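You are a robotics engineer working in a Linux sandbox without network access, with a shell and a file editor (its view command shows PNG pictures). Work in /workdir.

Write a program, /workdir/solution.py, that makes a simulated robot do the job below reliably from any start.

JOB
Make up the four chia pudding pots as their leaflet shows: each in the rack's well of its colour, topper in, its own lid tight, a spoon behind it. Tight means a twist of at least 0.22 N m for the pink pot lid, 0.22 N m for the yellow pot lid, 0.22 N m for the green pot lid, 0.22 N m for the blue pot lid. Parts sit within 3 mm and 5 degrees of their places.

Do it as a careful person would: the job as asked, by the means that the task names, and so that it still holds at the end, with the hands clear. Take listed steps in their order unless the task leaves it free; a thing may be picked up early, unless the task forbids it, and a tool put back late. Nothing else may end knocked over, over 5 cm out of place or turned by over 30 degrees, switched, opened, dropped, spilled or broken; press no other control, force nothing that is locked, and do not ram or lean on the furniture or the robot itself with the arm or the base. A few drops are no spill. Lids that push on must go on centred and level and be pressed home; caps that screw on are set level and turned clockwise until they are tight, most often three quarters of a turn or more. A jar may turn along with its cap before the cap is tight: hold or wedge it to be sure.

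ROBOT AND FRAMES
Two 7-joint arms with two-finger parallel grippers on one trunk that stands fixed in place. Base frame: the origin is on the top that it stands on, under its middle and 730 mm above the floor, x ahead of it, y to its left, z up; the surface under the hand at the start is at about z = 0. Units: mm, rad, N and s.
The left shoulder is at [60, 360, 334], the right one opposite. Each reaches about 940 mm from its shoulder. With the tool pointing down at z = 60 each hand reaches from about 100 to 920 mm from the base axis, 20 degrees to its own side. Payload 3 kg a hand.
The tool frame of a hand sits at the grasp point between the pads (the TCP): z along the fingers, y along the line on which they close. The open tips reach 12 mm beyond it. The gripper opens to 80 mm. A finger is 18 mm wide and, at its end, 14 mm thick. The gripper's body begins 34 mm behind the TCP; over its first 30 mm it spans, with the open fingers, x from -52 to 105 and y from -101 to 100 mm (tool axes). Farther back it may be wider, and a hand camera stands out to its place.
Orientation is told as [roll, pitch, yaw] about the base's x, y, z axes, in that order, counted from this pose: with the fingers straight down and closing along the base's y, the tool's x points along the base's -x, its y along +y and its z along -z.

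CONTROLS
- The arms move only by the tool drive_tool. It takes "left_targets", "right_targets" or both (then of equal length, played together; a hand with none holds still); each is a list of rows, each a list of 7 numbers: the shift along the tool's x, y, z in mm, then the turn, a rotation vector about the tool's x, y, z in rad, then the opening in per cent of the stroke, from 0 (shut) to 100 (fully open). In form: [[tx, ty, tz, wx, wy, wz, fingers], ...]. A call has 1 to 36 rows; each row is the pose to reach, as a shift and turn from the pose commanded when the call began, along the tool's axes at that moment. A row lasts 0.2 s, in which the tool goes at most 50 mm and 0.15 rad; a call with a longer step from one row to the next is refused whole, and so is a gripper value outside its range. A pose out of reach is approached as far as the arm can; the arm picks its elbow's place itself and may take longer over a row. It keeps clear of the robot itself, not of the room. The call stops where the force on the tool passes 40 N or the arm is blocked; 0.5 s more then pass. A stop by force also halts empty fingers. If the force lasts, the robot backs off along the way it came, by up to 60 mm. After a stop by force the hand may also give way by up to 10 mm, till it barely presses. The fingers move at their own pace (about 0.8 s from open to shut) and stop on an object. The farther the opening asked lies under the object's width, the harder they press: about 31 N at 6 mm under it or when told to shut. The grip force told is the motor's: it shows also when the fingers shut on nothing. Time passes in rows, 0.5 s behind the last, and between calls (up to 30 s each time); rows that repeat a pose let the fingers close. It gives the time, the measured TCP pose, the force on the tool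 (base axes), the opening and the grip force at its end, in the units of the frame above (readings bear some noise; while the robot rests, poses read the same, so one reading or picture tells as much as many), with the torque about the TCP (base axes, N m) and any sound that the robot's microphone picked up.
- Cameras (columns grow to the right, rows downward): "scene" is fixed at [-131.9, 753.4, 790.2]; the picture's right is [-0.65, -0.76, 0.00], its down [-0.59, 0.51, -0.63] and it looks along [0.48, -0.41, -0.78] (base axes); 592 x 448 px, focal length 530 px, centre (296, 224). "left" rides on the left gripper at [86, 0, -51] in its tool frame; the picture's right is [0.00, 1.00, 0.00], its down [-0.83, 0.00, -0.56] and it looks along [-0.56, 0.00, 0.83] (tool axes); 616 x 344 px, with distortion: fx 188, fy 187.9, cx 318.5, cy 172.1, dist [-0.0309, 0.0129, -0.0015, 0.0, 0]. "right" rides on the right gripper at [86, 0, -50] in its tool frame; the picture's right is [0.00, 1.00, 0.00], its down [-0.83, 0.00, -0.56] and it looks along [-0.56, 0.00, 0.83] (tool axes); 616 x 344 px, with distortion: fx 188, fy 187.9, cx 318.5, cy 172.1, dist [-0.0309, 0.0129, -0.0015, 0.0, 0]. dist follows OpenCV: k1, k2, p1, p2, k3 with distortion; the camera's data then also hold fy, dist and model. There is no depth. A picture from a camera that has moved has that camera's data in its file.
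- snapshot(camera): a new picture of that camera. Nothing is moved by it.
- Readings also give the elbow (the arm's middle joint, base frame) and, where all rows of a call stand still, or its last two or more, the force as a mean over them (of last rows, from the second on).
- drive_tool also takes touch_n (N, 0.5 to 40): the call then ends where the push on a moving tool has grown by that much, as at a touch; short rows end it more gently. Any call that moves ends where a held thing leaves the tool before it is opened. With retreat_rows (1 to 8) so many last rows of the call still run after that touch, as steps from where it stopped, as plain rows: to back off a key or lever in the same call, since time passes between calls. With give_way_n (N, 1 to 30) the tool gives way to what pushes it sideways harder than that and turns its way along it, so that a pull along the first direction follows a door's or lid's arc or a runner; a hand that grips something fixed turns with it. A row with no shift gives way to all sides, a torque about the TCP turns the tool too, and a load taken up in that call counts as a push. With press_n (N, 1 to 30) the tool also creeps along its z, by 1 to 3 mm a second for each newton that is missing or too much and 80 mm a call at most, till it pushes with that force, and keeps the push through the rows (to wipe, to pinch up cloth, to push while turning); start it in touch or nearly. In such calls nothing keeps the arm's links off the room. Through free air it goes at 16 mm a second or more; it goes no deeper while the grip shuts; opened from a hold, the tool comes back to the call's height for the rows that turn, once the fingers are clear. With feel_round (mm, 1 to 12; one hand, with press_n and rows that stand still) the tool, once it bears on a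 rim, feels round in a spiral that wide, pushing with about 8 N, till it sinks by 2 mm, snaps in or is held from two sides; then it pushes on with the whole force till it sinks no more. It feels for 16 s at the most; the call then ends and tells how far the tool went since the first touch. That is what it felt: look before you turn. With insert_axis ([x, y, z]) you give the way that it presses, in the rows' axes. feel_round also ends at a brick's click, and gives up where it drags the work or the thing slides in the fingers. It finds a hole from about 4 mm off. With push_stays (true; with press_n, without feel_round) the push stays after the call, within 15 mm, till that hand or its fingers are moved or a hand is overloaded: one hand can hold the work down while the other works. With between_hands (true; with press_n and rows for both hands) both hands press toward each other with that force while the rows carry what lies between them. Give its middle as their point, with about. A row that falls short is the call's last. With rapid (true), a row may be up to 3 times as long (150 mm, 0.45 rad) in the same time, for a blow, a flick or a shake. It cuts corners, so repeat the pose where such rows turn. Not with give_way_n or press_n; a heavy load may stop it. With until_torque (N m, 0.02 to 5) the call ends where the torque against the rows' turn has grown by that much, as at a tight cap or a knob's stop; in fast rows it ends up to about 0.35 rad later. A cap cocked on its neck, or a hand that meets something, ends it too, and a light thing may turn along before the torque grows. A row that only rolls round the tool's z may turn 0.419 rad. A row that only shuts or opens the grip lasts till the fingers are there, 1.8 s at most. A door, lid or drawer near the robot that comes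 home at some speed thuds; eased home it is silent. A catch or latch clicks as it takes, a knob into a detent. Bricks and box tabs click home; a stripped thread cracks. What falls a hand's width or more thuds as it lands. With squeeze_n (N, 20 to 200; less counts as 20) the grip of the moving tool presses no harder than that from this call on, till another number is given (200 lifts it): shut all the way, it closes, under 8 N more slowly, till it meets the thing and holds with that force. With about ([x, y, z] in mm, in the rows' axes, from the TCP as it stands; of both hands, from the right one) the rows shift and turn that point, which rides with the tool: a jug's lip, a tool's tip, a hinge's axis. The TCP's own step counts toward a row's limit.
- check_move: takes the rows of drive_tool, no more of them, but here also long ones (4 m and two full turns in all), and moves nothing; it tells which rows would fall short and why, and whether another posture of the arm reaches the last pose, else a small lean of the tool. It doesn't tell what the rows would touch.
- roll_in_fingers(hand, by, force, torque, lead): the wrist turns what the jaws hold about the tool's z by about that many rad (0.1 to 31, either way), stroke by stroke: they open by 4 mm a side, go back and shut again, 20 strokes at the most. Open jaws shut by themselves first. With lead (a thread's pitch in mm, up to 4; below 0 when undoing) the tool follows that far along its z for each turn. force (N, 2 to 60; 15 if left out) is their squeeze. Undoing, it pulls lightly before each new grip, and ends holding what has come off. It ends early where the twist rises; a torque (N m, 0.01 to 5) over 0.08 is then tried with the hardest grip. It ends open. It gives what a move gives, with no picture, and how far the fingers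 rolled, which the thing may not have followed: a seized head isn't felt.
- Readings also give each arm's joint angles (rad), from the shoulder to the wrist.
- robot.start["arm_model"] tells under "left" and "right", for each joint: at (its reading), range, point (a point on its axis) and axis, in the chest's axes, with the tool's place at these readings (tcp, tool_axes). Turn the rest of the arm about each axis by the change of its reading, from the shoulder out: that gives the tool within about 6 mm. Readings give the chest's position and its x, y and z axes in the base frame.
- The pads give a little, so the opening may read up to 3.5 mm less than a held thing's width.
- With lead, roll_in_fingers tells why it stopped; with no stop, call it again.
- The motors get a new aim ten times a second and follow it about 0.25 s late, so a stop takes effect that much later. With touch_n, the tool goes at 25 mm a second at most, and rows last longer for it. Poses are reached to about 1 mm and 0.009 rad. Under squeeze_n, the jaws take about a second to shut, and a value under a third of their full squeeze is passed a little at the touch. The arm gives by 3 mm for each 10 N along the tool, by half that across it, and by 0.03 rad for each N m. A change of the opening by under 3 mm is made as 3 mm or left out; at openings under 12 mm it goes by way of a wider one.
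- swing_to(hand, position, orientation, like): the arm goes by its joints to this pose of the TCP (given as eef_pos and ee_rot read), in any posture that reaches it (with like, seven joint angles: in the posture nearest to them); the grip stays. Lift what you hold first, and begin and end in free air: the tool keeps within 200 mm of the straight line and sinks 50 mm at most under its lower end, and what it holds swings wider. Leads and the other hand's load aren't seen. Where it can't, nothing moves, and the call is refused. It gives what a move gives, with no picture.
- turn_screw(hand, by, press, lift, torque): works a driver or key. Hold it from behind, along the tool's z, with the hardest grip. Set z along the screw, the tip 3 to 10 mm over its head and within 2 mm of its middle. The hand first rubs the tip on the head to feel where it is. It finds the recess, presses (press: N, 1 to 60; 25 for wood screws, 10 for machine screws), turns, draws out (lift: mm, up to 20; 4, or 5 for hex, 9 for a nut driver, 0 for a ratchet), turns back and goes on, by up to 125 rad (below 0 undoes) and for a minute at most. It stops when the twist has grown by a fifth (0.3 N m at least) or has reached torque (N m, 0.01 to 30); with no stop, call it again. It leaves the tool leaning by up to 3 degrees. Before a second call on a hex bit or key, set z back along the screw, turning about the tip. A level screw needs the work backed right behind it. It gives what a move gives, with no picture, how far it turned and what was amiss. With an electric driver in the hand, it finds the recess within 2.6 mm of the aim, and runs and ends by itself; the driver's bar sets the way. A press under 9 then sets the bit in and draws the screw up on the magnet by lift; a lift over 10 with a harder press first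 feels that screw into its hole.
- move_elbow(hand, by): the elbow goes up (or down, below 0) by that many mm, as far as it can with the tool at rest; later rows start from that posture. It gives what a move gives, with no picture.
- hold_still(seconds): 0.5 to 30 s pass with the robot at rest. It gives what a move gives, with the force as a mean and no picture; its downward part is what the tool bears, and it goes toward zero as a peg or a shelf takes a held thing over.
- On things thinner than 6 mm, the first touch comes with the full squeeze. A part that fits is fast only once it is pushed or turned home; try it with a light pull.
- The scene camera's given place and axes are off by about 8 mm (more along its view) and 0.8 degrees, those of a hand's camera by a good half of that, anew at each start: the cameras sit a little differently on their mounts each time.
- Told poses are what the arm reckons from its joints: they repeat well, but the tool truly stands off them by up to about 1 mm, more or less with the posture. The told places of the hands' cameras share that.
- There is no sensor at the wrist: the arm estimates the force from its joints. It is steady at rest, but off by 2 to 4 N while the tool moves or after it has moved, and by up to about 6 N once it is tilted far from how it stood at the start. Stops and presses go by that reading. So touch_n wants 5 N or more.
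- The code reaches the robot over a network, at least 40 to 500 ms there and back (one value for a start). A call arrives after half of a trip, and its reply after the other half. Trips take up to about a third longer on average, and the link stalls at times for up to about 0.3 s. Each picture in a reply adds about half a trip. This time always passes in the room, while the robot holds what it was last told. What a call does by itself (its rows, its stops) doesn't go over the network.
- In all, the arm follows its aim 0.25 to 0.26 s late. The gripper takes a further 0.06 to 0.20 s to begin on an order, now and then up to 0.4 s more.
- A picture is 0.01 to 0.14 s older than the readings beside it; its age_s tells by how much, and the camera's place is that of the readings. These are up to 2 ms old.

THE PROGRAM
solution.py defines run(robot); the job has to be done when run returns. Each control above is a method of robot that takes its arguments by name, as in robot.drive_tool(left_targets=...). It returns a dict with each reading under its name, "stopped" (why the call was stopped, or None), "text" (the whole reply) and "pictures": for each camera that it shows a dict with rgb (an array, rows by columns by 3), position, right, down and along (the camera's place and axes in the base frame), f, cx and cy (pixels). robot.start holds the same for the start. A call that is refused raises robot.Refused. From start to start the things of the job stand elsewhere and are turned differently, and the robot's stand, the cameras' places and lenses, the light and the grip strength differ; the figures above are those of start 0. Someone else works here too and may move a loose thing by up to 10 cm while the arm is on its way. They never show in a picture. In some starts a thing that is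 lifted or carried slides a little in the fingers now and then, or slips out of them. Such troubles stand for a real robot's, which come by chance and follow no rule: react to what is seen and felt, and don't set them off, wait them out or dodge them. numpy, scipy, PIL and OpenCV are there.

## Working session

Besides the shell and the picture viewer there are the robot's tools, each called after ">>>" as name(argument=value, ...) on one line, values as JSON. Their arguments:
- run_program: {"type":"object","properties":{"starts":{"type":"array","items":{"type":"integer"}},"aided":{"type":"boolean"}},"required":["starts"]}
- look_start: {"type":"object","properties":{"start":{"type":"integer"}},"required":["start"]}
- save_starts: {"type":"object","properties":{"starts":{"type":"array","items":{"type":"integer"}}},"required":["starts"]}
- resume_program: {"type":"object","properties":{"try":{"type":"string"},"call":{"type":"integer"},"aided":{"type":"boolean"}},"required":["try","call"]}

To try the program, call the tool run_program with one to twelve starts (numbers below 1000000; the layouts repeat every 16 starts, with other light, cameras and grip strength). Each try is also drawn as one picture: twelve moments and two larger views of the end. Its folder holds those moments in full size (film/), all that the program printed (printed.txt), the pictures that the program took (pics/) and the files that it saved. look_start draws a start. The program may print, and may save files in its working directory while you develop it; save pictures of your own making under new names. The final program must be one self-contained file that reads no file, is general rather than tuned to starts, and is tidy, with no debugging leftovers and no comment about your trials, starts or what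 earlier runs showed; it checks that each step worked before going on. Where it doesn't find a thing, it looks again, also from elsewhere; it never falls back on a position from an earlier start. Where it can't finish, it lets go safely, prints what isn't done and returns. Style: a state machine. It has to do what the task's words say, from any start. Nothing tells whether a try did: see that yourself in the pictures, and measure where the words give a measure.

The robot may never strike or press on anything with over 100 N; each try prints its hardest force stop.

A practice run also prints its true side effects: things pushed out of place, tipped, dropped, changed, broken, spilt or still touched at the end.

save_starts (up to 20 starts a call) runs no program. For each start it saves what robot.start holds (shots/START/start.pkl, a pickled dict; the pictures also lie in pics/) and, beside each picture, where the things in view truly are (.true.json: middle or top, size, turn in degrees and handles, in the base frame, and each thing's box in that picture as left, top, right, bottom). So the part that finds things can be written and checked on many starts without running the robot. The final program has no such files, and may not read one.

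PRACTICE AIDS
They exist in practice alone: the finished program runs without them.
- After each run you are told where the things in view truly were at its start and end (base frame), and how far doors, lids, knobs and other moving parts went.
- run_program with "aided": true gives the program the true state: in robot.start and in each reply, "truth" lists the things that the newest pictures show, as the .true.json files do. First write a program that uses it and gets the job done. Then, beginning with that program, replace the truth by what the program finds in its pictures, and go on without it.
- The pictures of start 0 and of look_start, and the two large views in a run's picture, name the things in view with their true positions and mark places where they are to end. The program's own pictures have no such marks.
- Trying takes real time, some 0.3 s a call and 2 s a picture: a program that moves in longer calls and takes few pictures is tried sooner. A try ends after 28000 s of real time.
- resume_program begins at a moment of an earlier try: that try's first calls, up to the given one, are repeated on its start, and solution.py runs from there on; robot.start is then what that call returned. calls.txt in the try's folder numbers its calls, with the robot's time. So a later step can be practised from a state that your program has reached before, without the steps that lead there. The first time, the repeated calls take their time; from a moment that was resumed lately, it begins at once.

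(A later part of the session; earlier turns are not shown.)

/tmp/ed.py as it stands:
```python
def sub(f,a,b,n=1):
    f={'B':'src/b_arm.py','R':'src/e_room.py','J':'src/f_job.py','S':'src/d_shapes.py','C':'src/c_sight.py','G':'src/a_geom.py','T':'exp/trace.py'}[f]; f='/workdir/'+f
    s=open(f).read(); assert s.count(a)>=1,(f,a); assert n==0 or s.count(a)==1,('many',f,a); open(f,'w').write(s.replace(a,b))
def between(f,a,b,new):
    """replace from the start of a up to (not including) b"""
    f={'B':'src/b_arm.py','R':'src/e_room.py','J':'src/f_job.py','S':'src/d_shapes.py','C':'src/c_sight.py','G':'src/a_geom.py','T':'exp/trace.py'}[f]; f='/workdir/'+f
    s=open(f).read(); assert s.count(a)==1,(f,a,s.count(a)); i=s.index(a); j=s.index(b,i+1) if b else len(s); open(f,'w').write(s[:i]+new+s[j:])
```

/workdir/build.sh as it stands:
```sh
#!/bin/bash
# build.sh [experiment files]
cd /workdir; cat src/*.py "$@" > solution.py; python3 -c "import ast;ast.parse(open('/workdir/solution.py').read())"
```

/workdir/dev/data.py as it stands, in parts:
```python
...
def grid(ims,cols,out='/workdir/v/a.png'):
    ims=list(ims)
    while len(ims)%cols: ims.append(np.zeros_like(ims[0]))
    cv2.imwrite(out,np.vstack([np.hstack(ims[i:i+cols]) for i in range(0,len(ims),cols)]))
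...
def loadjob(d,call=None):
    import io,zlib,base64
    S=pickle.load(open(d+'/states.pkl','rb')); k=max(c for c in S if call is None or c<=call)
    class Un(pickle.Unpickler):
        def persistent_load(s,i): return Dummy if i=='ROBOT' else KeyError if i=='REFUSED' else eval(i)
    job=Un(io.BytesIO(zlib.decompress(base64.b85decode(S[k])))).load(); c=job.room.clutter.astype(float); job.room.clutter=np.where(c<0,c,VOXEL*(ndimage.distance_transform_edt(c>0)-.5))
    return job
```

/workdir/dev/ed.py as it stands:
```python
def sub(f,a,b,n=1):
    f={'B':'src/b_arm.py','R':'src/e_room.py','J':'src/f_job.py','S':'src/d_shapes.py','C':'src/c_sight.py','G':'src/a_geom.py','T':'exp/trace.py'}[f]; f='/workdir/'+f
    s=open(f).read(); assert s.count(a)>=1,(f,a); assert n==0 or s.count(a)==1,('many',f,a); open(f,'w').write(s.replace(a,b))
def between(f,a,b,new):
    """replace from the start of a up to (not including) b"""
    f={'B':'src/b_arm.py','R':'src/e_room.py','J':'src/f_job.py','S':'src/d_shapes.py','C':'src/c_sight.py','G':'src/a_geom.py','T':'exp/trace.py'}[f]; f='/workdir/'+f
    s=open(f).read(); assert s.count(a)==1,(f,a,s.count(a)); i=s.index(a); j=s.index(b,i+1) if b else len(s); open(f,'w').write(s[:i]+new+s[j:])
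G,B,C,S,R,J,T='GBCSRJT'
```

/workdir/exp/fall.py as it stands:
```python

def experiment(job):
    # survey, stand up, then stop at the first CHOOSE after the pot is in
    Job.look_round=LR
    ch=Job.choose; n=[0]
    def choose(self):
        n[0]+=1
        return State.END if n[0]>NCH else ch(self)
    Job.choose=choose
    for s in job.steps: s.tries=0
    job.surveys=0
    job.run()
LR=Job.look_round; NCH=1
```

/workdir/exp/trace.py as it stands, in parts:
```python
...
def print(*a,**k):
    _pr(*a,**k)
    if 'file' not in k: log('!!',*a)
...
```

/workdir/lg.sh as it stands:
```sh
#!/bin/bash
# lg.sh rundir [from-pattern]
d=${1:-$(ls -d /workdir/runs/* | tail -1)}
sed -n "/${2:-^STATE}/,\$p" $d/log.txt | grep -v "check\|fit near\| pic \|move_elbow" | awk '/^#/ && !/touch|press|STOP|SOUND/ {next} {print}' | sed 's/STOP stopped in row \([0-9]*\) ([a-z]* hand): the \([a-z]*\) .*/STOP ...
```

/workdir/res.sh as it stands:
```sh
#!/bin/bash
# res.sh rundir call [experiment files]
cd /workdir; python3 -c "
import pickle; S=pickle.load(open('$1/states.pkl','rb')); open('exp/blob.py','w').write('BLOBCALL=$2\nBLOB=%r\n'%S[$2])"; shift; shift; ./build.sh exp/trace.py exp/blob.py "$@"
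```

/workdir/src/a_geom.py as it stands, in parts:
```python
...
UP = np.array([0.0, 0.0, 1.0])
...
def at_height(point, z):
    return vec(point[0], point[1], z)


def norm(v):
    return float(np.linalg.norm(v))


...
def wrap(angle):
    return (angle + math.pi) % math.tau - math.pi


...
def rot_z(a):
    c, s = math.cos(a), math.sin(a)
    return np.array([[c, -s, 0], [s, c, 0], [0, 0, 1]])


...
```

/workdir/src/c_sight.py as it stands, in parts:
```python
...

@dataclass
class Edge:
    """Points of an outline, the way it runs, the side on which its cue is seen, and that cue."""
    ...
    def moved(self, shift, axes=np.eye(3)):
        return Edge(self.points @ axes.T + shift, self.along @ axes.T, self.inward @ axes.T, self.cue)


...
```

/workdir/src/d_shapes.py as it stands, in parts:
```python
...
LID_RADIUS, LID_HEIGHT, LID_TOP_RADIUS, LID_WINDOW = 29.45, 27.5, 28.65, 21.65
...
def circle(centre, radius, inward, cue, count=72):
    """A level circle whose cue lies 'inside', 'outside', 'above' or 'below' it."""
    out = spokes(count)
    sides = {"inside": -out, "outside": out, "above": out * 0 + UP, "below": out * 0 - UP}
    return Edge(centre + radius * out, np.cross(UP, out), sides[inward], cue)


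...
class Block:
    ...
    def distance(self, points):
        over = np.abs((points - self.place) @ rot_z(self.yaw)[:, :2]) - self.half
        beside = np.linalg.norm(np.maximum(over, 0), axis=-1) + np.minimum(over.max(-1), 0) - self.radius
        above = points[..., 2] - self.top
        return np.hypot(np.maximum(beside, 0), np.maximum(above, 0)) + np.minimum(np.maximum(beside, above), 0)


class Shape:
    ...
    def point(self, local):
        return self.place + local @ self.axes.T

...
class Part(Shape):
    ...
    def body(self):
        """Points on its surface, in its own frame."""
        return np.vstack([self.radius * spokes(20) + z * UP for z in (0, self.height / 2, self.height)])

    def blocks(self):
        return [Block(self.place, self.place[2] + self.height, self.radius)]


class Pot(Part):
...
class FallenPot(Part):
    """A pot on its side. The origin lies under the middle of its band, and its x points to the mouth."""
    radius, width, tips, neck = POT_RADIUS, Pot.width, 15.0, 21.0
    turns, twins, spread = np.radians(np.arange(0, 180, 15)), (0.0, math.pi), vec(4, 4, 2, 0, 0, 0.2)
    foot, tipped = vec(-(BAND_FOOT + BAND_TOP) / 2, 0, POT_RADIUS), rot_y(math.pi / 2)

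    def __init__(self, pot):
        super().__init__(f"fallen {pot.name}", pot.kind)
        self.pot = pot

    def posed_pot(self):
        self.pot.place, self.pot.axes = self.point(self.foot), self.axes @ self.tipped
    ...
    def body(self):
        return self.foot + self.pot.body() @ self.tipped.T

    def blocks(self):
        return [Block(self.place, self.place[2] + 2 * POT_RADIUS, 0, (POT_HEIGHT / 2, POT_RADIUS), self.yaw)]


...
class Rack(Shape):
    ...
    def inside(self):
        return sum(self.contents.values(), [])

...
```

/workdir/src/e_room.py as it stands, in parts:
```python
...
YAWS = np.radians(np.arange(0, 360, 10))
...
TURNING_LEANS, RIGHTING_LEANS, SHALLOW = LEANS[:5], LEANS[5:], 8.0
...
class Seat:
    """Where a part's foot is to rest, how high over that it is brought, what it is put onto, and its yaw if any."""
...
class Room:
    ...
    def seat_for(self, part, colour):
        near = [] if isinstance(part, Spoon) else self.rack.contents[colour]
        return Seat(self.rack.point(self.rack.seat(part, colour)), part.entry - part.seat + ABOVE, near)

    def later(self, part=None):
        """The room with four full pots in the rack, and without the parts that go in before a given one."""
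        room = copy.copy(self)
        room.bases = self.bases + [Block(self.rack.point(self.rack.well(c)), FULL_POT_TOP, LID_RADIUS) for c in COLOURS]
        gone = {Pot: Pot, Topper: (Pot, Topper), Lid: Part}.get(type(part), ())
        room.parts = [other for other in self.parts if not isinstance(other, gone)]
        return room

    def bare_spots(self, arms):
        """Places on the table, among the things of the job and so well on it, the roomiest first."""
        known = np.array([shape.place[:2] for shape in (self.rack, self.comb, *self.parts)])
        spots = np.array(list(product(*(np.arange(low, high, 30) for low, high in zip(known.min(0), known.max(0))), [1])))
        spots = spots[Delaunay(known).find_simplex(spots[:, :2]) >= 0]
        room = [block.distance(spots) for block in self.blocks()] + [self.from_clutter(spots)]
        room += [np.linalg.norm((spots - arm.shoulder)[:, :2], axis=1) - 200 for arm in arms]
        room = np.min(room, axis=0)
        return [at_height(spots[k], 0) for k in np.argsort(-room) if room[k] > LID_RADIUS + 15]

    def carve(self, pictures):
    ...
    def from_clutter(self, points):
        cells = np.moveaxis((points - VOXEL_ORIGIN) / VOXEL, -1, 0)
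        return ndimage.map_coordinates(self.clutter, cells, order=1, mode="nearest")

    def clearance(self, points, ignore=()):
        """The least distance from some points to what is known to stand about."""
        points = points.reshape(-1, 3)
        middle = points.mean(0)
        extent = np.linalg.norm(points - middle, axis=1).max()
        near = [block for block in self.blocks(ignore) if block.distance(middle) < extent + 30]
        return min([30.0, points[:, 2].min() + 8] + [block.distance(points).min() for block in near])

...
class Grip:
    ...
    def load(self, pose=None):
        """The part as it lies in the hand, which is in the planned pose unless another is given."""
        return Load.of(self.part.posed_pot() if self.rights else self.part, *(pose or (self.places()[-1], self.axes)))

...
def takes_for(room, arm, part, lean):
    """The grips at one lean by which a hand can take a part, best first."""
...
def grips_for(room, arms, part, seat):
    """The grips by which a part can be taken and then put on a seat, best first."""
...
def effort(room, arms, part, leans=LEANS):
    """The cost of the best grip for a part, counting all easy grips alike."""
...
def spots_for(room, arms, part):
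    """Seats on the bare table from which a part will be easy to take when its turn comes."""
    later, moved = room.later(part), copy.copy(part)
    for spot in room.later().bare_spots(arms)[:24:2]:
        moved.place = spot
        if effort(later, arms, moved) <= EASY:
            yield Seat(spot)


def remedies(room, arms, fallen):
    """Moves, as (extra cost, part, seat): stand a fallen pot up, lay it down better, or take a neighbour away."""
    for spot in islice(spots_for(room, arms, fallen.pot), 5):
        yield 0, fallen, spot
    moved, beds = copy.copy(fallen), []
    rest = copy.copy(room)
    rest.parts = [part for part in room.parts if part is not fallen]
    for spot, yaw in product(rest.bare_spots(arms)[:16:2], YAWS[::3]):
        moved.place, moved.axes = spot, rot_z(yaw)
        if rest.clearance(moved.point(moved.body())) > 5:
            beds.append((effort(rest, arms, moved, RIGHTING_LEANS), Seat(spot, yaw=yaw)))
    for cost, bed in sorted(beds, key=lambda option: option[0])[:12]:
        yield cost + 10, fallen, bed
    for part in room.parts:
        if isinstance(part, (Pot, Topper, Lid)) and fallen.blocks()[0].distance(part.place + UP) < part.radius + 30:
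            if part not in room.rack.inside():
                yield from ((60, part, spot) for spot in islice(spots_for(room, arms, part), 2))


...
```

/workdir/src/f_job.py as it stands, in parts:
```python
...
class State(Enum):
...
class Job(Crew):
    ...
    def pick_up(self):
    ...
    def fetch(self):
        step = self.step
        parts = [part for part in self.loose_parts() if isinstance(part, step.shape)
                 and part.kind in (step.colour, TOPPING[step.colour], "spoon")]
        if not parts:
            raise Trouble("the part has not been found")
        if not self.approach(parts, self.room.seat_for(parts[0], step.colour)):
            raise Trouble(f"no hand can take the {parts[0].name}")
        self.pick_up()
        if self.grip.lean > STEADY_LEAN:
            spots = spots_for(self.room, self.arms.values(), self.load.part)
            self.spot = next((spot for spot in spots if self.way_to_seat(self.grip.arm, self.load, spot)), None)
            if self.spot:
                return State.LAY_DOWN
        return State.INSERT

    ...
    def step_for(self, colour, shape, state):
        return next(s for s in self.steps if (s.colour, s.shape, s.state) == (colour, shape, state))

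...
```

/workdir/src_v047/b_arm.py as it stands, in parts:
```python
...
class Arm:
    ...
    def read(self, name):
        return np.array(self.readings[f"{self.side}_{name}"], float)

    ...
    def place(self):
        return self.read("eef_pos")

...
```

```bash
cd /workdir && W=150 ./lg.sh runs/049_start1020 "== stand_up" | head -60; cat > dev/truth.py <<'EOF'
import pickle,sys
for i,r in enumerate(pickle.load(open(sys.argv[1]+'/saved.pkl','rb'))):
    for t in r['truth'] or []:
        if sys.argv[2] in t['name']: print(i,r['call'],{k:v for k,v in t.items() if k not in('name','box','boxes')})
EOF
python3 dev/truth.py runs/049_start1020 "green pud" | tail -9 | cut -c1-200
```

```text
== stand_up 
   fit fallen green pot [273.7 391.   -0.6] d [-0.5  0.6 -0.6] tilt 0.0 sup 0.74 n 150
   fit fallen green pot [273.7 391.   -0.6] d [-0.5  0.6 -0.6] tilt 0.0 sup 0.74 n 150
   approach left fallen green pot [273.7 391.   -0.6] cost 16 yaw 327 lean 24
   fit fallen green pot [274.9 390.5  -0.2] d [ 1.1 -0.4  0.5] tilt 0.0 sup 0.99 n 99
#201 l16 t492 [275.3 390.4  59.2] [-34.6  23.9] F [-1. -2.  1.] Mz -0.15 w72.0 touch_n=9
#202 l8 t494 [274.8 390.4  28.8] [-34.6  24.1] F [-2.  -1.   1.4] Mz -0.19 w72.0 touch_n=7.0
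== lay_down 
#207 l9 t503 [435.  283.1  28.7] [-60.1  24. ] F [-0.8 -2.1 -0.1] Mz -0.15 w53.2 touch_n=7.0
   fit fallen green pot [435.2 283.6  -0.7] d [-3.5  4.1 -0.7] tilt 0.0 sup 0.97 n 93
   fit fallen green pot [435.2 283.6  -0.7] d [-3.5  4.1 -0.7] tilt 0.0 sup 0.97 n 93
== stand_up 
   fit fallen green pot [435.  283.4   0.1] d [-0.3 -0.2  0.1] tilt 0.0 sup 0.97 n 195
   fit fallen green pot [435.  283.4   0.1] d [-0.3 -0.2  0.1] tilt 0.0 sup 0.97 n 195
   approach left fallen green pot [435.  283.4   0.1] cost 18 yaw 120 lean 40
   fit fallen green pot [434.5 283.4  -0.9] d [-0.4 -0.  -1.1] tilt 0.0 sup 1.00 n 100
#224 l16 t551 [423.8 301.1  59.4] [120.5  39.9] F [-0.1 -0.7 -2.9] Mz 0.01 w72.0 touch_n=9
#225 l8 t553 [424.1 301.6  29.3] [120.5  39.9] F [ 0.6 -0.8 -0.1] Mz 0.00 w72.0 touch_n=7.0
== lay_down 
   fit green pot [164.2 -16.7  29.6] d [-0.1  0.2 -0.6] tilt 0.7 sup 1.00 n 50
   fit green pot [164.4 -16.9  25.1] d [0. 0. 0.] tilt 0.8 sup 0.00 n 0
   fit green pot [164.4 -16.9  20.1] d [0. 0. 0.] tilt 0.8 sup 0.00 n 0
   fit green pot [165.  -16.6  17.2] d [0.6 0.3 2.1] tilt 0.8 sup 0.02 n 1
   measure_load [45.1 -0.3 42.4] lean -49.9
#236 l8 t580 [167.2 -14.9  63. ] [-129.9  -49.7] F [-0.4  0.1 -2.7] Mz -0.11 w53.2 touch_n=7.0 STOP force
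   fit green pot [163.8 -18.    0. ] d [1.1 0.5 0. ] tilt 0.0 sup 0.94 n 60
== stand_up 
== make_room 
STATE 239
== fetch green pot in its well
   approach left green pot [163.8 -18.    0. ] cost 0 yaw 300 lean 0
   fit green pot [165.4 -16.6   0. ] d [1.6 1.4 0. ] tilt 0.0 sup 0.93 n 56
#245 l16 t601 [165.7 -17.1  92. ] [-60.    0.1] F [-0.9  0.  -0.4] Mz -0.11 w72.0 touch_n=9
#246 l8 t603 [165.5 -16.6  61.7] [-60.   0.] F [-1.7 -0.9  0.2] Mz 0.04 w72.0 touch_n=7.0
== insert green pot in its well
   fit green pot [320.4   7.2  65.5] d [0.1 0.3 0. ] tilt 0.4 sup 0.92 n 55
   fit green pot [320.6   6.9  63.4] d [ 0.3 -0.   2.9] tilt 1.2 sup 0.87 n 54
   fit green pot [321.    6.4  60.8] d [ 0.7 -0.6  5.3] tilt 2.5 sup 0.92 n 57
   fit green pot [320.3   6.9  50.5] d [0. 0. 0.] tilt 0.4 sup 0.00 n 0
   measure_load [ 0.2  0.5 61.8] lean -0.1
   fit rack [335.2  50.9   0.4] d [-0.6 -0.4  0.4] tilt 0.0 sup 0.95 n 145
   aim [319.9   7.9   6.5]
#253 l7 t613 [320.2   7.6  67.8] [-50.1  -0.2] F [-0.2 -0.4 -1. ] Mz -0.09 w53.2 touch_n=7.0 STOP force
   short_of -0.5
   fit green pot [320.    7.6   6.4] d [ 0.  -0.3  0.4] tilt 0.4 sup 0.92 n 55
   look_at [320.    7.6   6.4] tilt 0.4 sup 0.92
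11 210 {'centre': [436.0, 282.0, 27.0], 'size': [54.0, 54.0, 78.0], 'yaw': -150.0, 'tilt': 90, 'foot_top_z': [-10.0, 63.0]}
12 214 {'centre': [436.0, 282.0, 27.0], 'size': [54.0, 54.0, 78.0], 'yaw': -150.0, 'tilt': 90, 'foot_top_z': [-10.0, 63.0]}
13 218 {'centre': [436.0, 282.0, 27.0], 'size': [54.0, 54.0, 78.0], 'yaw': -150.0, 'tilt': 90, 'foot_top_z': [-10.0, 63.0]}
14 222 {'centre': [436.0, 282.0, 27.0], 'size': [54.0, 54.0, 78.0], 'yaw': -150.0, 'tilt': 90, 'foot_top_z': [-10.0, 63.0]}
15 232 {'centre': [165.0, -16.0, 68.0], 'size': [54.0, 54.0, 78.0], 'yaw': -13.0, 'tilt': 1, 'foot_top_z': [28.0, 107.0]}
16 239 {'centre': [165.0, -16.0, 39.0], 'size': [54.0, 54.0, 78.0], 'yaw': -13.0, 'tilt': 0, 'foot_top_z': [0.0, 78.0]}
17 243 {'centre': [165.0, -16.0, 39.0], 'size': [54.0, 54.0, 78.0], 'yaw': -13.0, 'tilt': 0, 'foot_top_z': [0.0, 78.0]}
18 251 {'centre': [320.0, 8.0, 105.0], 'size': [54.0, 54.0, 78.0], 'yaw': -3.0, 'tilt': 0, 'foot_top_z': [65.0, 144.0]}
19 256 {'centre': [320.0, 8.0, 45.0], 'size': [54.0, 54.0, 78.0], 'yaw': -3.0, 'tilt': 0, 'foot_top_z': [6.0, 84.0]}
```

```bash
cd /workdir && ./res.sh runs/047_start1024 109 exp/fall.py
```

```text
(no output)
```

>>> resume_program(try="047_start1024", call=109)

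```text
start 1024: the program ran to its end; ended at 997 s after 271 calls; force stops 0; side effects: none; picture: runs/050_start1024/film.png
truly, at the start (base frame, mm): white pot rack middle [323.0, 250.0, 20.0], turned -90.0 degrees; pink pudding pot middle [370.0, -64.0, 39.0], turned -104.0 degrees; strawberry topper middle [281.0, -59.0, 13.0], turned 85.0 degrees; bamboo spoon middle [470.0, 319.0, 20.0], turned 90.0 degrees; yellow pudding pot middle [441.0, 415.0, 39.0], turned -78.0 degrees; granola topper middle [213.0, 480.0, 13.0], turned -117.0 degrees; bamboo spoon middle [470.0, 273.0, 20.0], turned 90.0 degrees; green pudding pot middle [310.0, 547.0, 39.0], turned 106.0 degrees; strawberry topper middle [345.0, 470.0, 13.0], turned -93.0 degrees; bamboo spoon middle [471.0, 227.0, 20.0], turned 90.0 degrees; blue pudding pot middle [429.0, 97.0, 39.0], turned -107.0 degrees; granola topper middle [323.0, 11.0, 13.0], turned -89.0 degrees; bamboo spoon middle [471.0, 181.0, 20.0], turned 90.0 degrees; pink pot lid middle [100.0, 505.0, 14.0], turned -139.0 degrees; yellow pot lid middle [153.0, 148.0, 14.0], turned -113.0 degrees; green pot lid middle [506.0, -87.0, 14.0], turned 72.0 degrees
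truly, at the end (base frame, mm): white pot rack middle [323.0, 250.0, 20.0], turned -90.0 degrees; pink pudding pot middle [341.0, 5.0, 27.0], turned 0.0 degrees; strawberry topper middle [250.0, 32.0, 13.0], turned 40.0 degrees; bamboo spoon middle [470.0, 319.0, 20.0], turned 90.0 degrees; yellow pudding pot middle [441.0, 415.0, 39.0], turned -78.0 degrees; granola topper middle [213.0, 480.0, 13.0], turned -117.0 degrees; bamboo spoon middle [470.0, 273.0, 20.0], turned 90.0 degrees; green pudding pot middle [310.0, 547.0, 39.0], turned 106.0 degrees; strawberry topper middle [345.0, 470.0, 13.0], turned -93.0 degrees; bamboo spoon middle [471.0, 227.0, 20.0], turned 90.0 degrees; blue pudding pot middle [429.0, 97.0, 39.0], turned -107.0 degrees; granola topper middle [429.0, 4.0, 13.0], turned -104.0 degrees; bamboo spoon middle [471.0, 181.0, 20.0], turned 90.0 degrees; pink pot lid middle [100.0, 505.0, 14.0], turned -139.0 degrees; yellow pot lid middle [153.0, 148.0, 14.0], turned -113.0 degrees; green pot lid middle [506.0, -87.0, 14.0], turned 72.0 degrees
pink pot in its well: the part has not been found
```

```bash
cd /workdir && W=150 ./lg.sh $(ls -d runs/* | tail -1) "== stand_up" | grep -v "   fit [a-z]* \(pot\|topper\)" | head -50
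```

```text
== stand_up 
   fit fallen pink pot [293.7 -50.    4.1] d [0.1 1.3 4.1] tilt 0.0 sup 0.97 n 198
   fit fallen pink pot [293.7 -50.    4.1] d [0.1 1.3 4.1] tilt 0.0 sup 0.97 n 198
   approach right granola topper [324.6  18.9   0. ] cost 3 yaw 60 lean 8
#161 r16 t463 [324.3  19.5  56.5] [60.2  7.9] F [ 0.2  0.3 -0.2] Mz -0.03 w69.6 touch_n=9
#162 r8 t465 [324.5  19.9  27.8] [59.7  7.9] F [0.6 1.  0.5] Mz 0.10 w69.6 touch_n=7.0
== lay_down 
#167 r8 t474 [430.2   5.   26.7] [50.   7.8] F [ 0.   0.6 -0.2] Mz -0.10 w50.0 touch_n=7.0
== stand_up 
   fit fallen pink pot [293.5 -50.2   3.5] d [-0.2 -0.2  3.5] tilt 0.0 sup 1.00 n 203
   fit fallen pink pot [293.5 -50.2   3.5] d [-0.2 -0.2  3.5] tilt 0.0 sup 1.00 n 203
   approach right strawberry topper [245.9 -12.8   0. ] cost 4 yaw 120 lean 8
#187 r16 t537 [243.5 -13.9  57.1] [120.3   8. ] F [ 0.4 -0.3 -0.3] Mz -0.06 w70.0 touch_n=9
#188 r8 t539 [244.3 -12.5  27.1] [120.3   8.1] F [ 0.4  0.7 -1.1] Mz -0.08 w70.0 touch_n=7.0
== lay_down 
#194 r8 t551 [341.7  33.9  27. ] [59.6  7.9] F [1.1 0.7 1.9] Mz 0.03 w50.3 touch_n=7.0
== stand_up 
   fit fallen pink pot [293.7 -50.3   3.5] d [ 0.2 -0.1  3.5] tilt 0.0 sup 0.95 n 193
   fit fallen pink pot [293.7 -50.3   3.5] d [ 0.2 -0.1  3.5] tilt 0.0 sup 0.95 n 193
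   approach right strawberry topper [340.9  34.1   0. ] cost 1 yaw 70 lean 0
#214 r16 t604 [340.4  34.3  55.8] [70.   0.1] F [-0.9 -0.5 -0.8] Mz 0.04 w70.0 touch_n=9
#215 r8 t607 [341.1  33.4  25.7] [70.   0.1] F [-0.9  0.2 -0.7] Mz -0.05 w70.0 touch_n=7.0
== lay_down 
#221 r8 t617 [251.4  33.6  25.9] [90.   0.1] F [1.2 0.7 0.2] Mz 0.03 w50.1 touch_n=7.0 STOP force
== stand_up 
   fit fallen pink pot [293.6 -50.2   3.8] d [-0.1  0.1  3.8] tilt 0.0 sup 0.96 n 196
   fit fallen pink pot [293.6 -50.2   3.8] d [-0.1  0.2  3.8] tilt 0.0 sup 0.96 n 196
   approach right fallen pink pot [293.6 -50.2   3.8] cost 20 yaw 30 lean 8
   fit fallen pink pot [293.3 -49.4   0.7] d [-0.3  0.7 -3.1] tilt 0.0 sup 0.95 n 93
#239 r16 t668 [292.9 -48.9  59.3] [29.7  7.8] F [ 0.7  1.1 -1.8] Mz 0.01 w72.0 touch_n=9
#240 r8 t670 [293.5 -49.4  28.3] [29.7  8.3] F [-0.7  1.6 -0.8] Mz -0.08 w72.0 touch_n=7.0
== lay_down 
#246 r8 t682 [341.6   4.   28.1] [89.7  8.2] F [ 1.2  1.3 -1.1] Mz -0.01 w53.1 touch_n=7.0 STOP force
   fit fallen pink pot [343.9  13.9   0.9] d [-2.6  2.   0.9] tilt 0.0 sup 0.06 n 6
   fit fallen pink pot [343.8  13.5   0.7] d [-2.7  1.6  0.7] tilt 0.0 sup 0.06 n 6
== stand_up 
   fit fallen pink pot [342.1   3.7   2.3] d [-0.4  1.8  2.3] tilt 0.0 sup 0.99 n 202
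   fit fallen pink pot [342.1   3.7   2.3] d [-0.4  1.8  2.3] tilt 0.0 sup 0.99 n 202
   approach right fallen pink pot [342.1   3.7   2.3] cost 5 yaw 89 lean 0
   fit fallen pink pot [341.3   4.1   0.7] d [-0.8  0.3 -1.6] tilt 0.0 sup 0.93 n 91
#265 r16 t727 [341.3   3.8  57.6] [89.5 -0.1] F [ 1.4  0.4 -2. ] Mz -0.03 w72.0 touch_n=9
#266 r8 t729 [341.7   3.5  27.7] [90. -0.] F [ 1.7  1.2 -0.1] Mz 0.03 w72.0 touch_n=7.0
== lay_down 
#272 r8 t738 [340.7   4.6  28. ] [90.5  0.5] F [-0.1  0.4 -3.4] Mz -0.16 w53.1 touch_n=7.0 STOP force
   fit fallen pink pot [346.7  16.    0.1] d [-1.8  0.1  0.1] tilt 0.0 sup 0.06 n 6
   fit fallen pink pot [346.7  16.    0.1] d [-1.8  0.1  0.1] tilt 0.0 sup 0.06 n 6
== stand_up 
   fit fallen pink pot [340.8   4.9   2.4] d [0.3 0.9 2.4] tilt 0.0 sup 1.00 n 203
   fit fallen pink pot [340.8   4.9   2.4] d [0.3 0.9 2.4] tilt 0.0 sup 1.00 n 203
   approach right fallen pink pot [340.8   4.9   2.4] cost 3 yaw 90 lean 0
```

```bash
cd /workdir && sed -i 's/(0.0, math.pi), vec(4, 4, 2, 0, 0, 0.2)/(0.0, math.pi), vec(4, 4, 0, 0, 0, 0.2)/' src/d_shapes.py && grep -n "STATE\|NONE\|!!" runs/050_start1024/log.txt; grep -n "check" runs/050_start1024/log.txt | tail -8 | cut -c1-260; cat > dev/t_rem.py <<'EOF'
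exec(open('/workdir/dev/data.py').read())
import time
np.set_printoptions(precision=0,suppress=True)
job=loadjob(sys.argv[1],int(sys.argv[2])); room=job.room; arms=job.arms.values()
for p in room.parts: print(p.name,p.place,end='; ')
print()
f=[p for p in room.parts if isinstance(p,FallenPot)][0]; print(f.place,math.degrees(f.yaw)); t=time.time()
for a in arms:
  for l in RIGHTING_LEANS: print(a.side,round(math.degrees(l)),[round(g.cost) for g in takes_for(room,a,f,l)])
for extra,part,seat in remedies(room,arms,f):
    g=grips_for(room,arms,part,seat)
    print(round(extra),part.name,seat.place,seat.yaw and round(math.degrees(seat.yaw)),[(x.arm.side,round(x.cost),round(math.degrees(x.lean))) for x in g[:2]])
print(time.time()-t)
EOF
python3 dev/t_rem.py runs/050_start1024 9999
```

```text
292:STATE 345
294:!! pink pot in its well: the part has not been found
298:== check pink pot in its well
spoon [412. 319.  19.]; spoon [412. 273.  19.]; spoon [412. 227.  19.]; spoon [412. 181.  19.]; pink lid [100. 505.   0.]; yellow lid [154. 149.   0.]; green lid [506. -86.   0.]; blue lid [460. 560.   0.]; yellow pot [443. 415.   0.]; green pot [310. 548.   0.]; blue pot [430.  98.   0.]; strawberry topper [250.  34.   0.]; granola topper [430.   5.   0.]; strawberry topper [346. 470.   0.]; granola topper [214. 479.   0.]; fallen pink pot [340.   4.   0.]; 
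[340.   4.   0.] -90.00000000000001
right 40 [25]
right 48 []
right 55 []
left 40 [26]
left 48 [49]
left 55 [84]
35 fallen pink pot [340.   4.   0.] 270 [('right', 2, 0), ('left', 3, 0)]
41 fallen pink pot [340.   4.   0.] 180 [('right', 3, 0), ('left', 4, 0)]
48 fallen pink pot [340.   4.   0.] 240 [('right', 2, 0), ('right', 5, 8)]
53 fallen pink pot [340.   4.   0.] 210 [('right', 2, 0), ('right', 5, 8)]
58 fallen pink pot [340.   4.   0.] 150 [('left', 18, 24), ('right', 24, 32)]
59 fallen pink pot [340.   4.   0.] 300 [('left', 11, 24), ('left', 13, 32)]Traceback (most recent call last):
  File "/workdir/dev/t_rem.py", line 12, in <module>
    print(round(extra),part.name,seat.place,seat.yaw and round(math.degrees(seat.yaw)),[(x.arm.side,round(x.cost),round(math.degrees(x.lean))) for x in g[:2]])
          ~~~~~^^^^^^^
OverflowError: cannot convert float infinity to integer
```

View /workdir/runs/047_start1024/pics/000_scene.png

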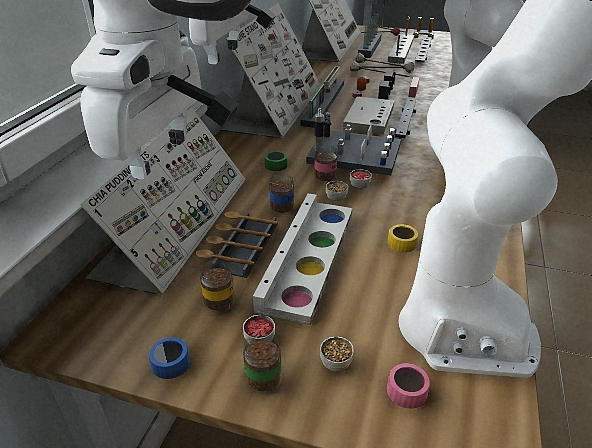

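```bash
cd /workdir && cat > dev/plan.py <<'EOF'
exec(open('/workdir/dev/data.py').read())
def plan(job,marks=()):
    room=job.room; xs,ys=np.arange(720,-60,-2.),np.arange(720,-450,-2.)
    G=np.stack([*np.meshgrid(xs,ys,indexing='ij'),np.full((len(xs),len(ys)),6.)],-1)
    im=np.full(G.shape,235,np.uint8); im[room.from_clutter(G)<0]=(150,150,150); G2=G.copy(); G2[...,2]=100; im[room.from_clutter(G2)<0]=(90,90,90)
    for b in room.blocks(): im[b.distance(G)<0]=(200,120,60) if b.top<50 else (40,40,200)
    px=lambda p:(int((720-p[1])/2),int((720-p[0])/2))
    for s in room.bare_spots(job.arms.values()): cv2.circle(im,px(s),3,(0,160,0),-1)
    for s in marks: cv2.circle(im,px(s),5,(255,0,255),2)
    return im
if __name__=='__main__':
    grid([plan(loadjob(a.split(':')[0],int(a.split(':')[1]))) for a in sys.argv[1:]],2)
EOF
python3 dev/plan.py runs/050_start1024:9999 runs/047_start1020:152 runs/047_start1021:60 runs/047_start1022:60
```

```text
(no output)
```

View /workdir/v/a.png

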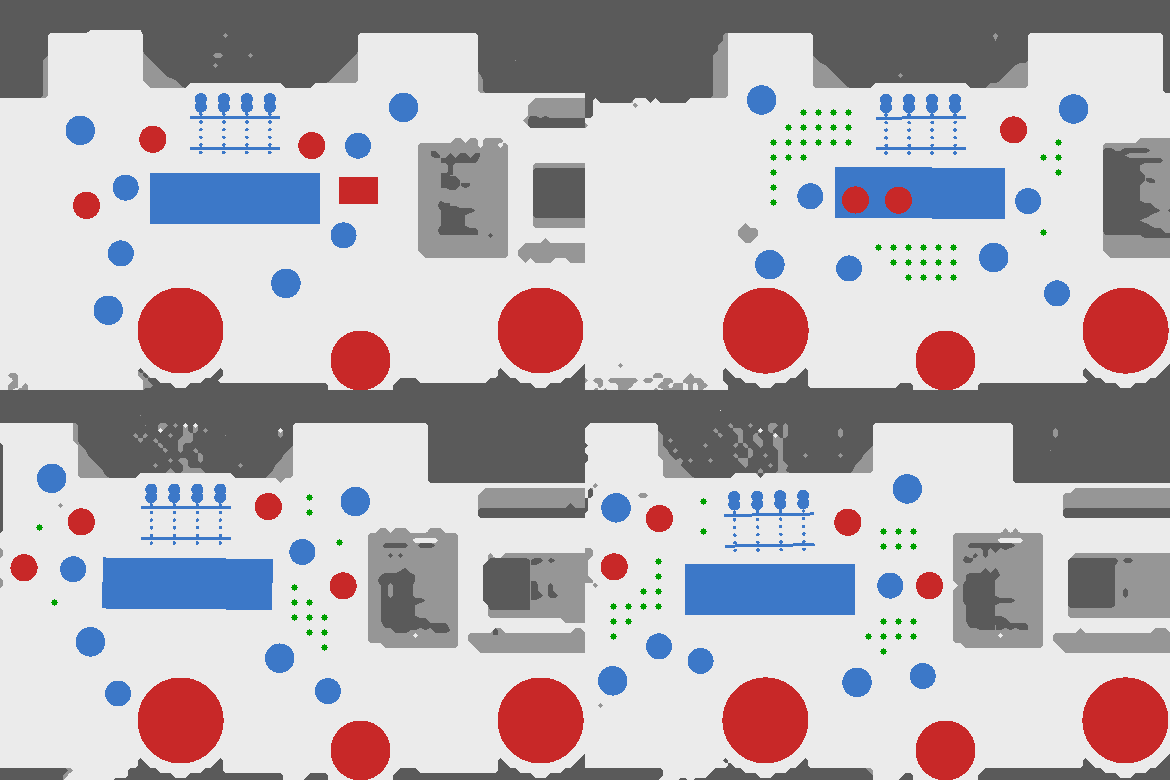

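```bash
cd /workdir && cat > /tmp/e5.py <<'EOF'
exec(open('/workdir/dev/ed.py').read())
sub(R,'''        """Places on the table, among the things of the job and so well on it, the roomiest first."""
        known = np.array([shape.place[:2] for shape in (self.rack, self.comb, *self.parts)])
''','''        """Places on the table, between things that stand on it and so not beyond its edge, the roomiest first."""
        known = np.array([thing.place[:2] for thing in (self.rack, self.comb, *self.parts, *self.bases)])
''')
sub(R,'''        return [at_height(spots[k], 0) for k in np.argsort(-room) if room[k] > LID_RADIUS + 15]
''','''        chosen = []
        for k in np.argsort(-room):
            if room[k] > LID_RADIUS + 15 and all(norm(spots[k] - other) > 50 for other in chosen):
                chosen.append(at_height(spots[k], 0))
        return chosen[:16]
''')
sub(R,"room.later().bare_spots(arms)[:24:2]:","room.later().bare_spots(arms):")
between(R,"    for spot in islice(spots_for(room, arms, fallen.pot), 5):","@dataclass\nclass Sweep",'''    rest, moved = copy.copy(room), copy.copy(fallen)
    rest.parts = [part for part in room.parts if part is not fallen]
    upright = Pot(fallen.pot.name, fallen.kind)
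    stands = [room.seat_for(upright, fallen.kind), *islice(spots_for(rest, arms, upright), 4)]
    yield from ((0, fallen, seat) for seat in stands)

    beds = []
    for spot, yaw in product(rest.bare_spots(arms), YAWS[::3]):
        moved.place, moved.axes = spot, rot_z(yaw)
        if norm(spot - fallen.place) + 80 * abs(wrap(yaw - fallen.yaw)) > 40 and rest.clearance(moved.point(moved.body())) > 5:
            beds.append((effort(rest, arms, moved, RIGHTING_LEANS), Seat(spot, yaw=yaw)))
    for _, bed in sorted(beds, key=lambda option: option[0])[:12]:
        moved.place, moved.axes = bed.place, rot_z(bed.yaw)
        costs = [grip.cost for seat in stands[:2] for grip in grips_for(rest, arms, moved, seat)]
        if costs:
            yield min(costs) + 15, fallen, bed

    for part in rest.parts:
        gap = fallen.blocks()[0].distance(part.place + UP) - part.radius
        if gap < 25 and not isinstance(part, (Spoon, FallenPot)) and part not in room.rack.inside():
            yield from ((70 + gap, part, spot) for spot in islice(spots_for(room, arms, part), 3))


''')
sub(J,'''                    self.pick_up()
                    return State.LAY_DOWN
        return State.MAKE_ROOM
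''','''                    if self.spot.place[2] > 0:
                        self.step = self.step_for(fallen.kind, Pot, State.FETCH)
                    self.pick_up()
                    return State.INSERT if self.step else State.LAY_DOWN
        return State.MAKE_ROOM
''')
EOF
python3 /tmp/e5.py; python3 dev/t_rem.py runs/050_start1024 9999 | tail -22; ./res.sh runs/047_start1024 109 exp/fall.py
```

```text
right 55 []
left 40 [26]
left 48 [49]
left 55 [84]
0 fallen pink pot [308. 380.   6.] None [('left', 35, 40), ('left', 52, 48)]
0 fallen pink pot [150. -30.   0.] None [('right', 27, 40), ('left', 28, 40)]
0 fallen pink pot [120. -90.   0.] None [('right', 27, 40), ('left', 27, 40)]
0 fallen pink pot [330. -30.   0.] None []
0 fallen pink pot [150.  30.   0.] None [('right', 26, 40), ('left', 27, 40)]
40 fallen pink pot [150. -30.   0.] 0.0 [('right', 4, 0), ('right', 6, 8)]
32 fallen pink pot [150. -30.   0.] 330 [('right', 3, 0), ('right', 6, 8)]
36 fallen pink pot [120. -90.   0.] 0.0 [('right', 17, 32), ('right', 20, 24)]
31 fallen pink pot [330. -30.   0.] 60 [('right', 8, 0), ('left', 10, 16)]
36 fallen pink pot [330. -30.   0.] 90 [('right', 14, 24), ('left', 17, 32)]
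32 fallen pink pot [150.  30.   0.] 330 [('left', 3, 0), ('right', 3, 0)]
41 fallen pink pot [270. -60.   0.] 30 [('left', 34, 24), ('left', 35, 16)]
31 fallen pink pot [270. -60.   0.] 60 [('left', 12, 24), ('left', 13, 16)]
32 fallen pink pot [ 60. -90.   0.] 0.0 []
43 fallen pink pot [150.  30.   0.] 30 [('right', 4, 0), ('right', 7, 8)]
43 fallen pink pot [210. -60.   0.] 30 [('left', 37, 32), ('left', 37, 24)]
45 fallen pink pot [150. -30.   0.] 30 [('right', 4, 0), ('right', 7, 8)]
33.60654592514038
```

>>> resume_program(try="047_start1024", call=109)

```text
start 1024: the program ran to its end; ended at 820 s after 169 calls; force stops 0; side effects: none; picture: runs/051_start1024/film.png
truly, at the start (base frame, mm): white pot rack middle [323.0, 250.0, 20.0], turned -90.0 degrees; pink pudding pot middle [370.0, -64.0, 39.0], turned -104.0 degrees; strawberry topper middle [281.0, -59.0, 13.0], turned 85.0 degrees; bamboo spoon middle [470.0, 319.0, 20.0], turned 90.0 degrees; yellow pudding pot middle [441.0, 415.0, 39.0], turned -78.0 degrees; granola topper middle [213.0, 480.0, 13.0], turned -117.0 degrees; bamboo spoon middle [470.0, 273.0, 20.0], turned 90.0 degrees; green pudding pot middle [310.0, 547.0, 39.0], turned 106.0 degrees; strawberry topper middle [345.0, 470.0, 13.0], turned -93.0 degrees; bamboo spoon middle [471.0, 227.0, 20.0], turned 90.0 degrees; blue pudding pot middle [429.0, 97.0, 39.0], turned -107.0 degrees; granola topper middle [323.0, 11.0, 13.0], turned -89.0 degrees; bamboo spoon middle [471.0, 181.0, 20.0], turned 90.0 degrees; pink pot lid middle [100.0, 505.0, 14.0], turned -139.0 degrees; yellow pot lid middle [153.0, 148.0, 14.0], turned -113.0 degrees; green pot lid middle [506.0, -87.0, 14.0], turned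 72.0 degrees
truly, at the end (base frame, mm): white pot rack middle [323.0, 250.0, 20.0], turned -90.0 degrees; pink pudding pot middle [308.0, 379.0, 45.0], turned -6.0 degrees; strawberry topper middle [149.0, 29.0, 13.0], turned 20.0 degrees; bamboo spoon middle [470.0, 319.0, 20.0], turned 90.0 degrees; yellow pudding pot middle [441.0, 415.0, 39.0], turned -78.0 degrees; granola topper middle [213.0, 480.0, 13.0], turned -117.0 degrees; bamboo spoon middle [470.0, 273.0, 20.0], turned 90.0 degrees; green pudding pot middle [310.0, 547.0, 39.0], turned 106.0 degrees; strawberry topper middle [345.0, 470.0, 13.0], turned -93.0 degrees; bamboo spoon middle [471.0, 227.0, 20.0], turned 90.0 degrees; blue pudding pot middle [429.0, 97.0, 39.0], turned -107.0 degrees; granola topper middle [419.0, -31.0, 13.0], turned -115.0 degrees; bamboo spoon middle [471.0, 181.0, 20.0], turned 90.0 degrees; pink pot lid middle [100.0, 505.0, 14.0], turned -139.0 degrees; yellow pot lid middle [153.0, 148.0, 14.0], turned -113.0 degrees; blue pot lid middle [460.0, 560.0, 14.0], turned -71.0 degrees
```

```bash
cd /workdir && W=150 ./lg.sh $(ls -d runs/* | tail -1) "== stand_up" | grep -v "   fit [a-z]* \(pot\|topper\)\|touch_n=9" | uniq | head -50
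```

```text
== stand_up 
   fit fallen pink pot [293.4 -50.8   0. ] d [-0.1  0.   0. ] tilt 0.0 sup 0.63 n 129
   approach right granola topper [324.6  19.5   0. ] cost 1 yaw 60 lean 0
#162 r8 t464 [325.1  20.   26.1] [60.3 -0.2] F [ 1.1  0.3 -2.2] Mz 0.05 w69.6 touch_n=7.0
== lay_down 
#168 r8 t474 [421.1 -29.8  26.4] [39.7 -0.1] F [ 0.1  0.5 -0.6] Mz 0.01 w50.1 touch_n=7.0 STOP force
== stand_up 
   fit fallen pink pot [293.5 -50.4   0. ] d [0.2 0.4 0. ] tilt 0.0 sup 0.80 n 164
   approach right strawberry topper [245.6 -12.4   0. ] cost 3 yaw 120 lean 0
#190 r8 t557 [244.2 -13.2  26.1] [119.8  -0.1] F [-1.3  0.2 -1.3] Mz -0.08 w70.0 touch_n=7.0
== lay_down 
#196 r8 t570 [150.2  29.7  26.1] [59.7 -0.1] F [-0.5 -0.8  0.7] Mz 0.01 w50.3 touch_n=7.0 STOP force
== stand_up 
   fit fallen pink pot [293.5 -50.6   0. ] d [-0.  -0.2  0. ] tilt 0.0 sup 0.74 n 150
   approach right fallen pink pot [293.5 -50.6   0. ] cost 21 yaw 30 lean 8
   fit fallen pink pot [293.7 -49.2   0. ] d [0.2 1.4 0. ] tilt 0.0 sup 0.95 n 93
#215 r8 t644 [294.3 -49.1  28.7] [30.  8.] F [ 1.9  0.7 -0.8] Mz 0.04 w72.0 touch_n=7.0
== lay_down 
#221 r9 t657 [240.5  31.   28.8] [120.7   8.3] F [ 0.8  1.7 -3.3] Mz -0.01 w53.1 touch_n=7.0 STOP force
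   fit fallen pink pot [238.5  33.4   0. ] d [-1.5 -6.6  0. ] tilt 0.0 sup 0.26 n 25
== stand_up 
   fit fallen pink pot [241.8  30.    0. ] d [-0.2 -0.   0. ] tilt 0.0 sup 0.87 n 176
   fit fallen pink pot [241.8  30.    0. ] d [-0.2 -0.   0. ] tilt 0.0 sup 0.88 n 177
   approach left fallen pink pot [241.8  30.    0. ] cost 16 yaw -60 lean 40
   fit fallen pink pot [239.5  30.3   0. ] d [-2.3  0.3  0. ] tilt 0.0 sup 1.00 n 100
#246 l8 t748 [249.9  12.5  30. ] [-59.   40.4] F [3.  0.5 1.2] Mz -0.01 w72.0 touch_n=7.0
== lay_down 
   measure_load [44.6  0.2 42.1] lean -49.5
#255 l8 t767 [122.8 -89.8  61.4] [-170.   -49.5] F [1.7 1.  1.1] Mz -0.26 w53.1 touch_n=7.0 STOP force
== stand_up 
== make_room 
STATE 258
== fetch pink pot in its well
   approach left pink pot [119.2 -90.    0. ] cost 10 yaw 350 lean 24
#267 l8 t800 [119.3 -91.7  64.4] [-10.2  23.8] F [ 2.5 -1.1  0.8] Mz -0.27 w72.0 touch_n=7.0
== insert pink pot in its well
   measure_load [-25.9  -0.7  59. ] lean 23.9
   fit rack [322.7 249.6  -0. ] d [-0.4 -1.2 -0. ] tilt 0.0 sup 0.95 n 229
   aim [307.4 378.5   5.9]
#275 l7 t816 [307.7 379.   70.5] [ 0.  23.9] F [ 2.3  0.5 -1.8] Mz -0.17 w53.1 touch_n=7.0 STOP force
   short_of 0.1
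   look_at [307.5 378.5   5.2] tilt 0.5 sup 0.82
```

```bash
cd /workdir && ./build.sh exp/trace.py
```

```text
(no output)
```

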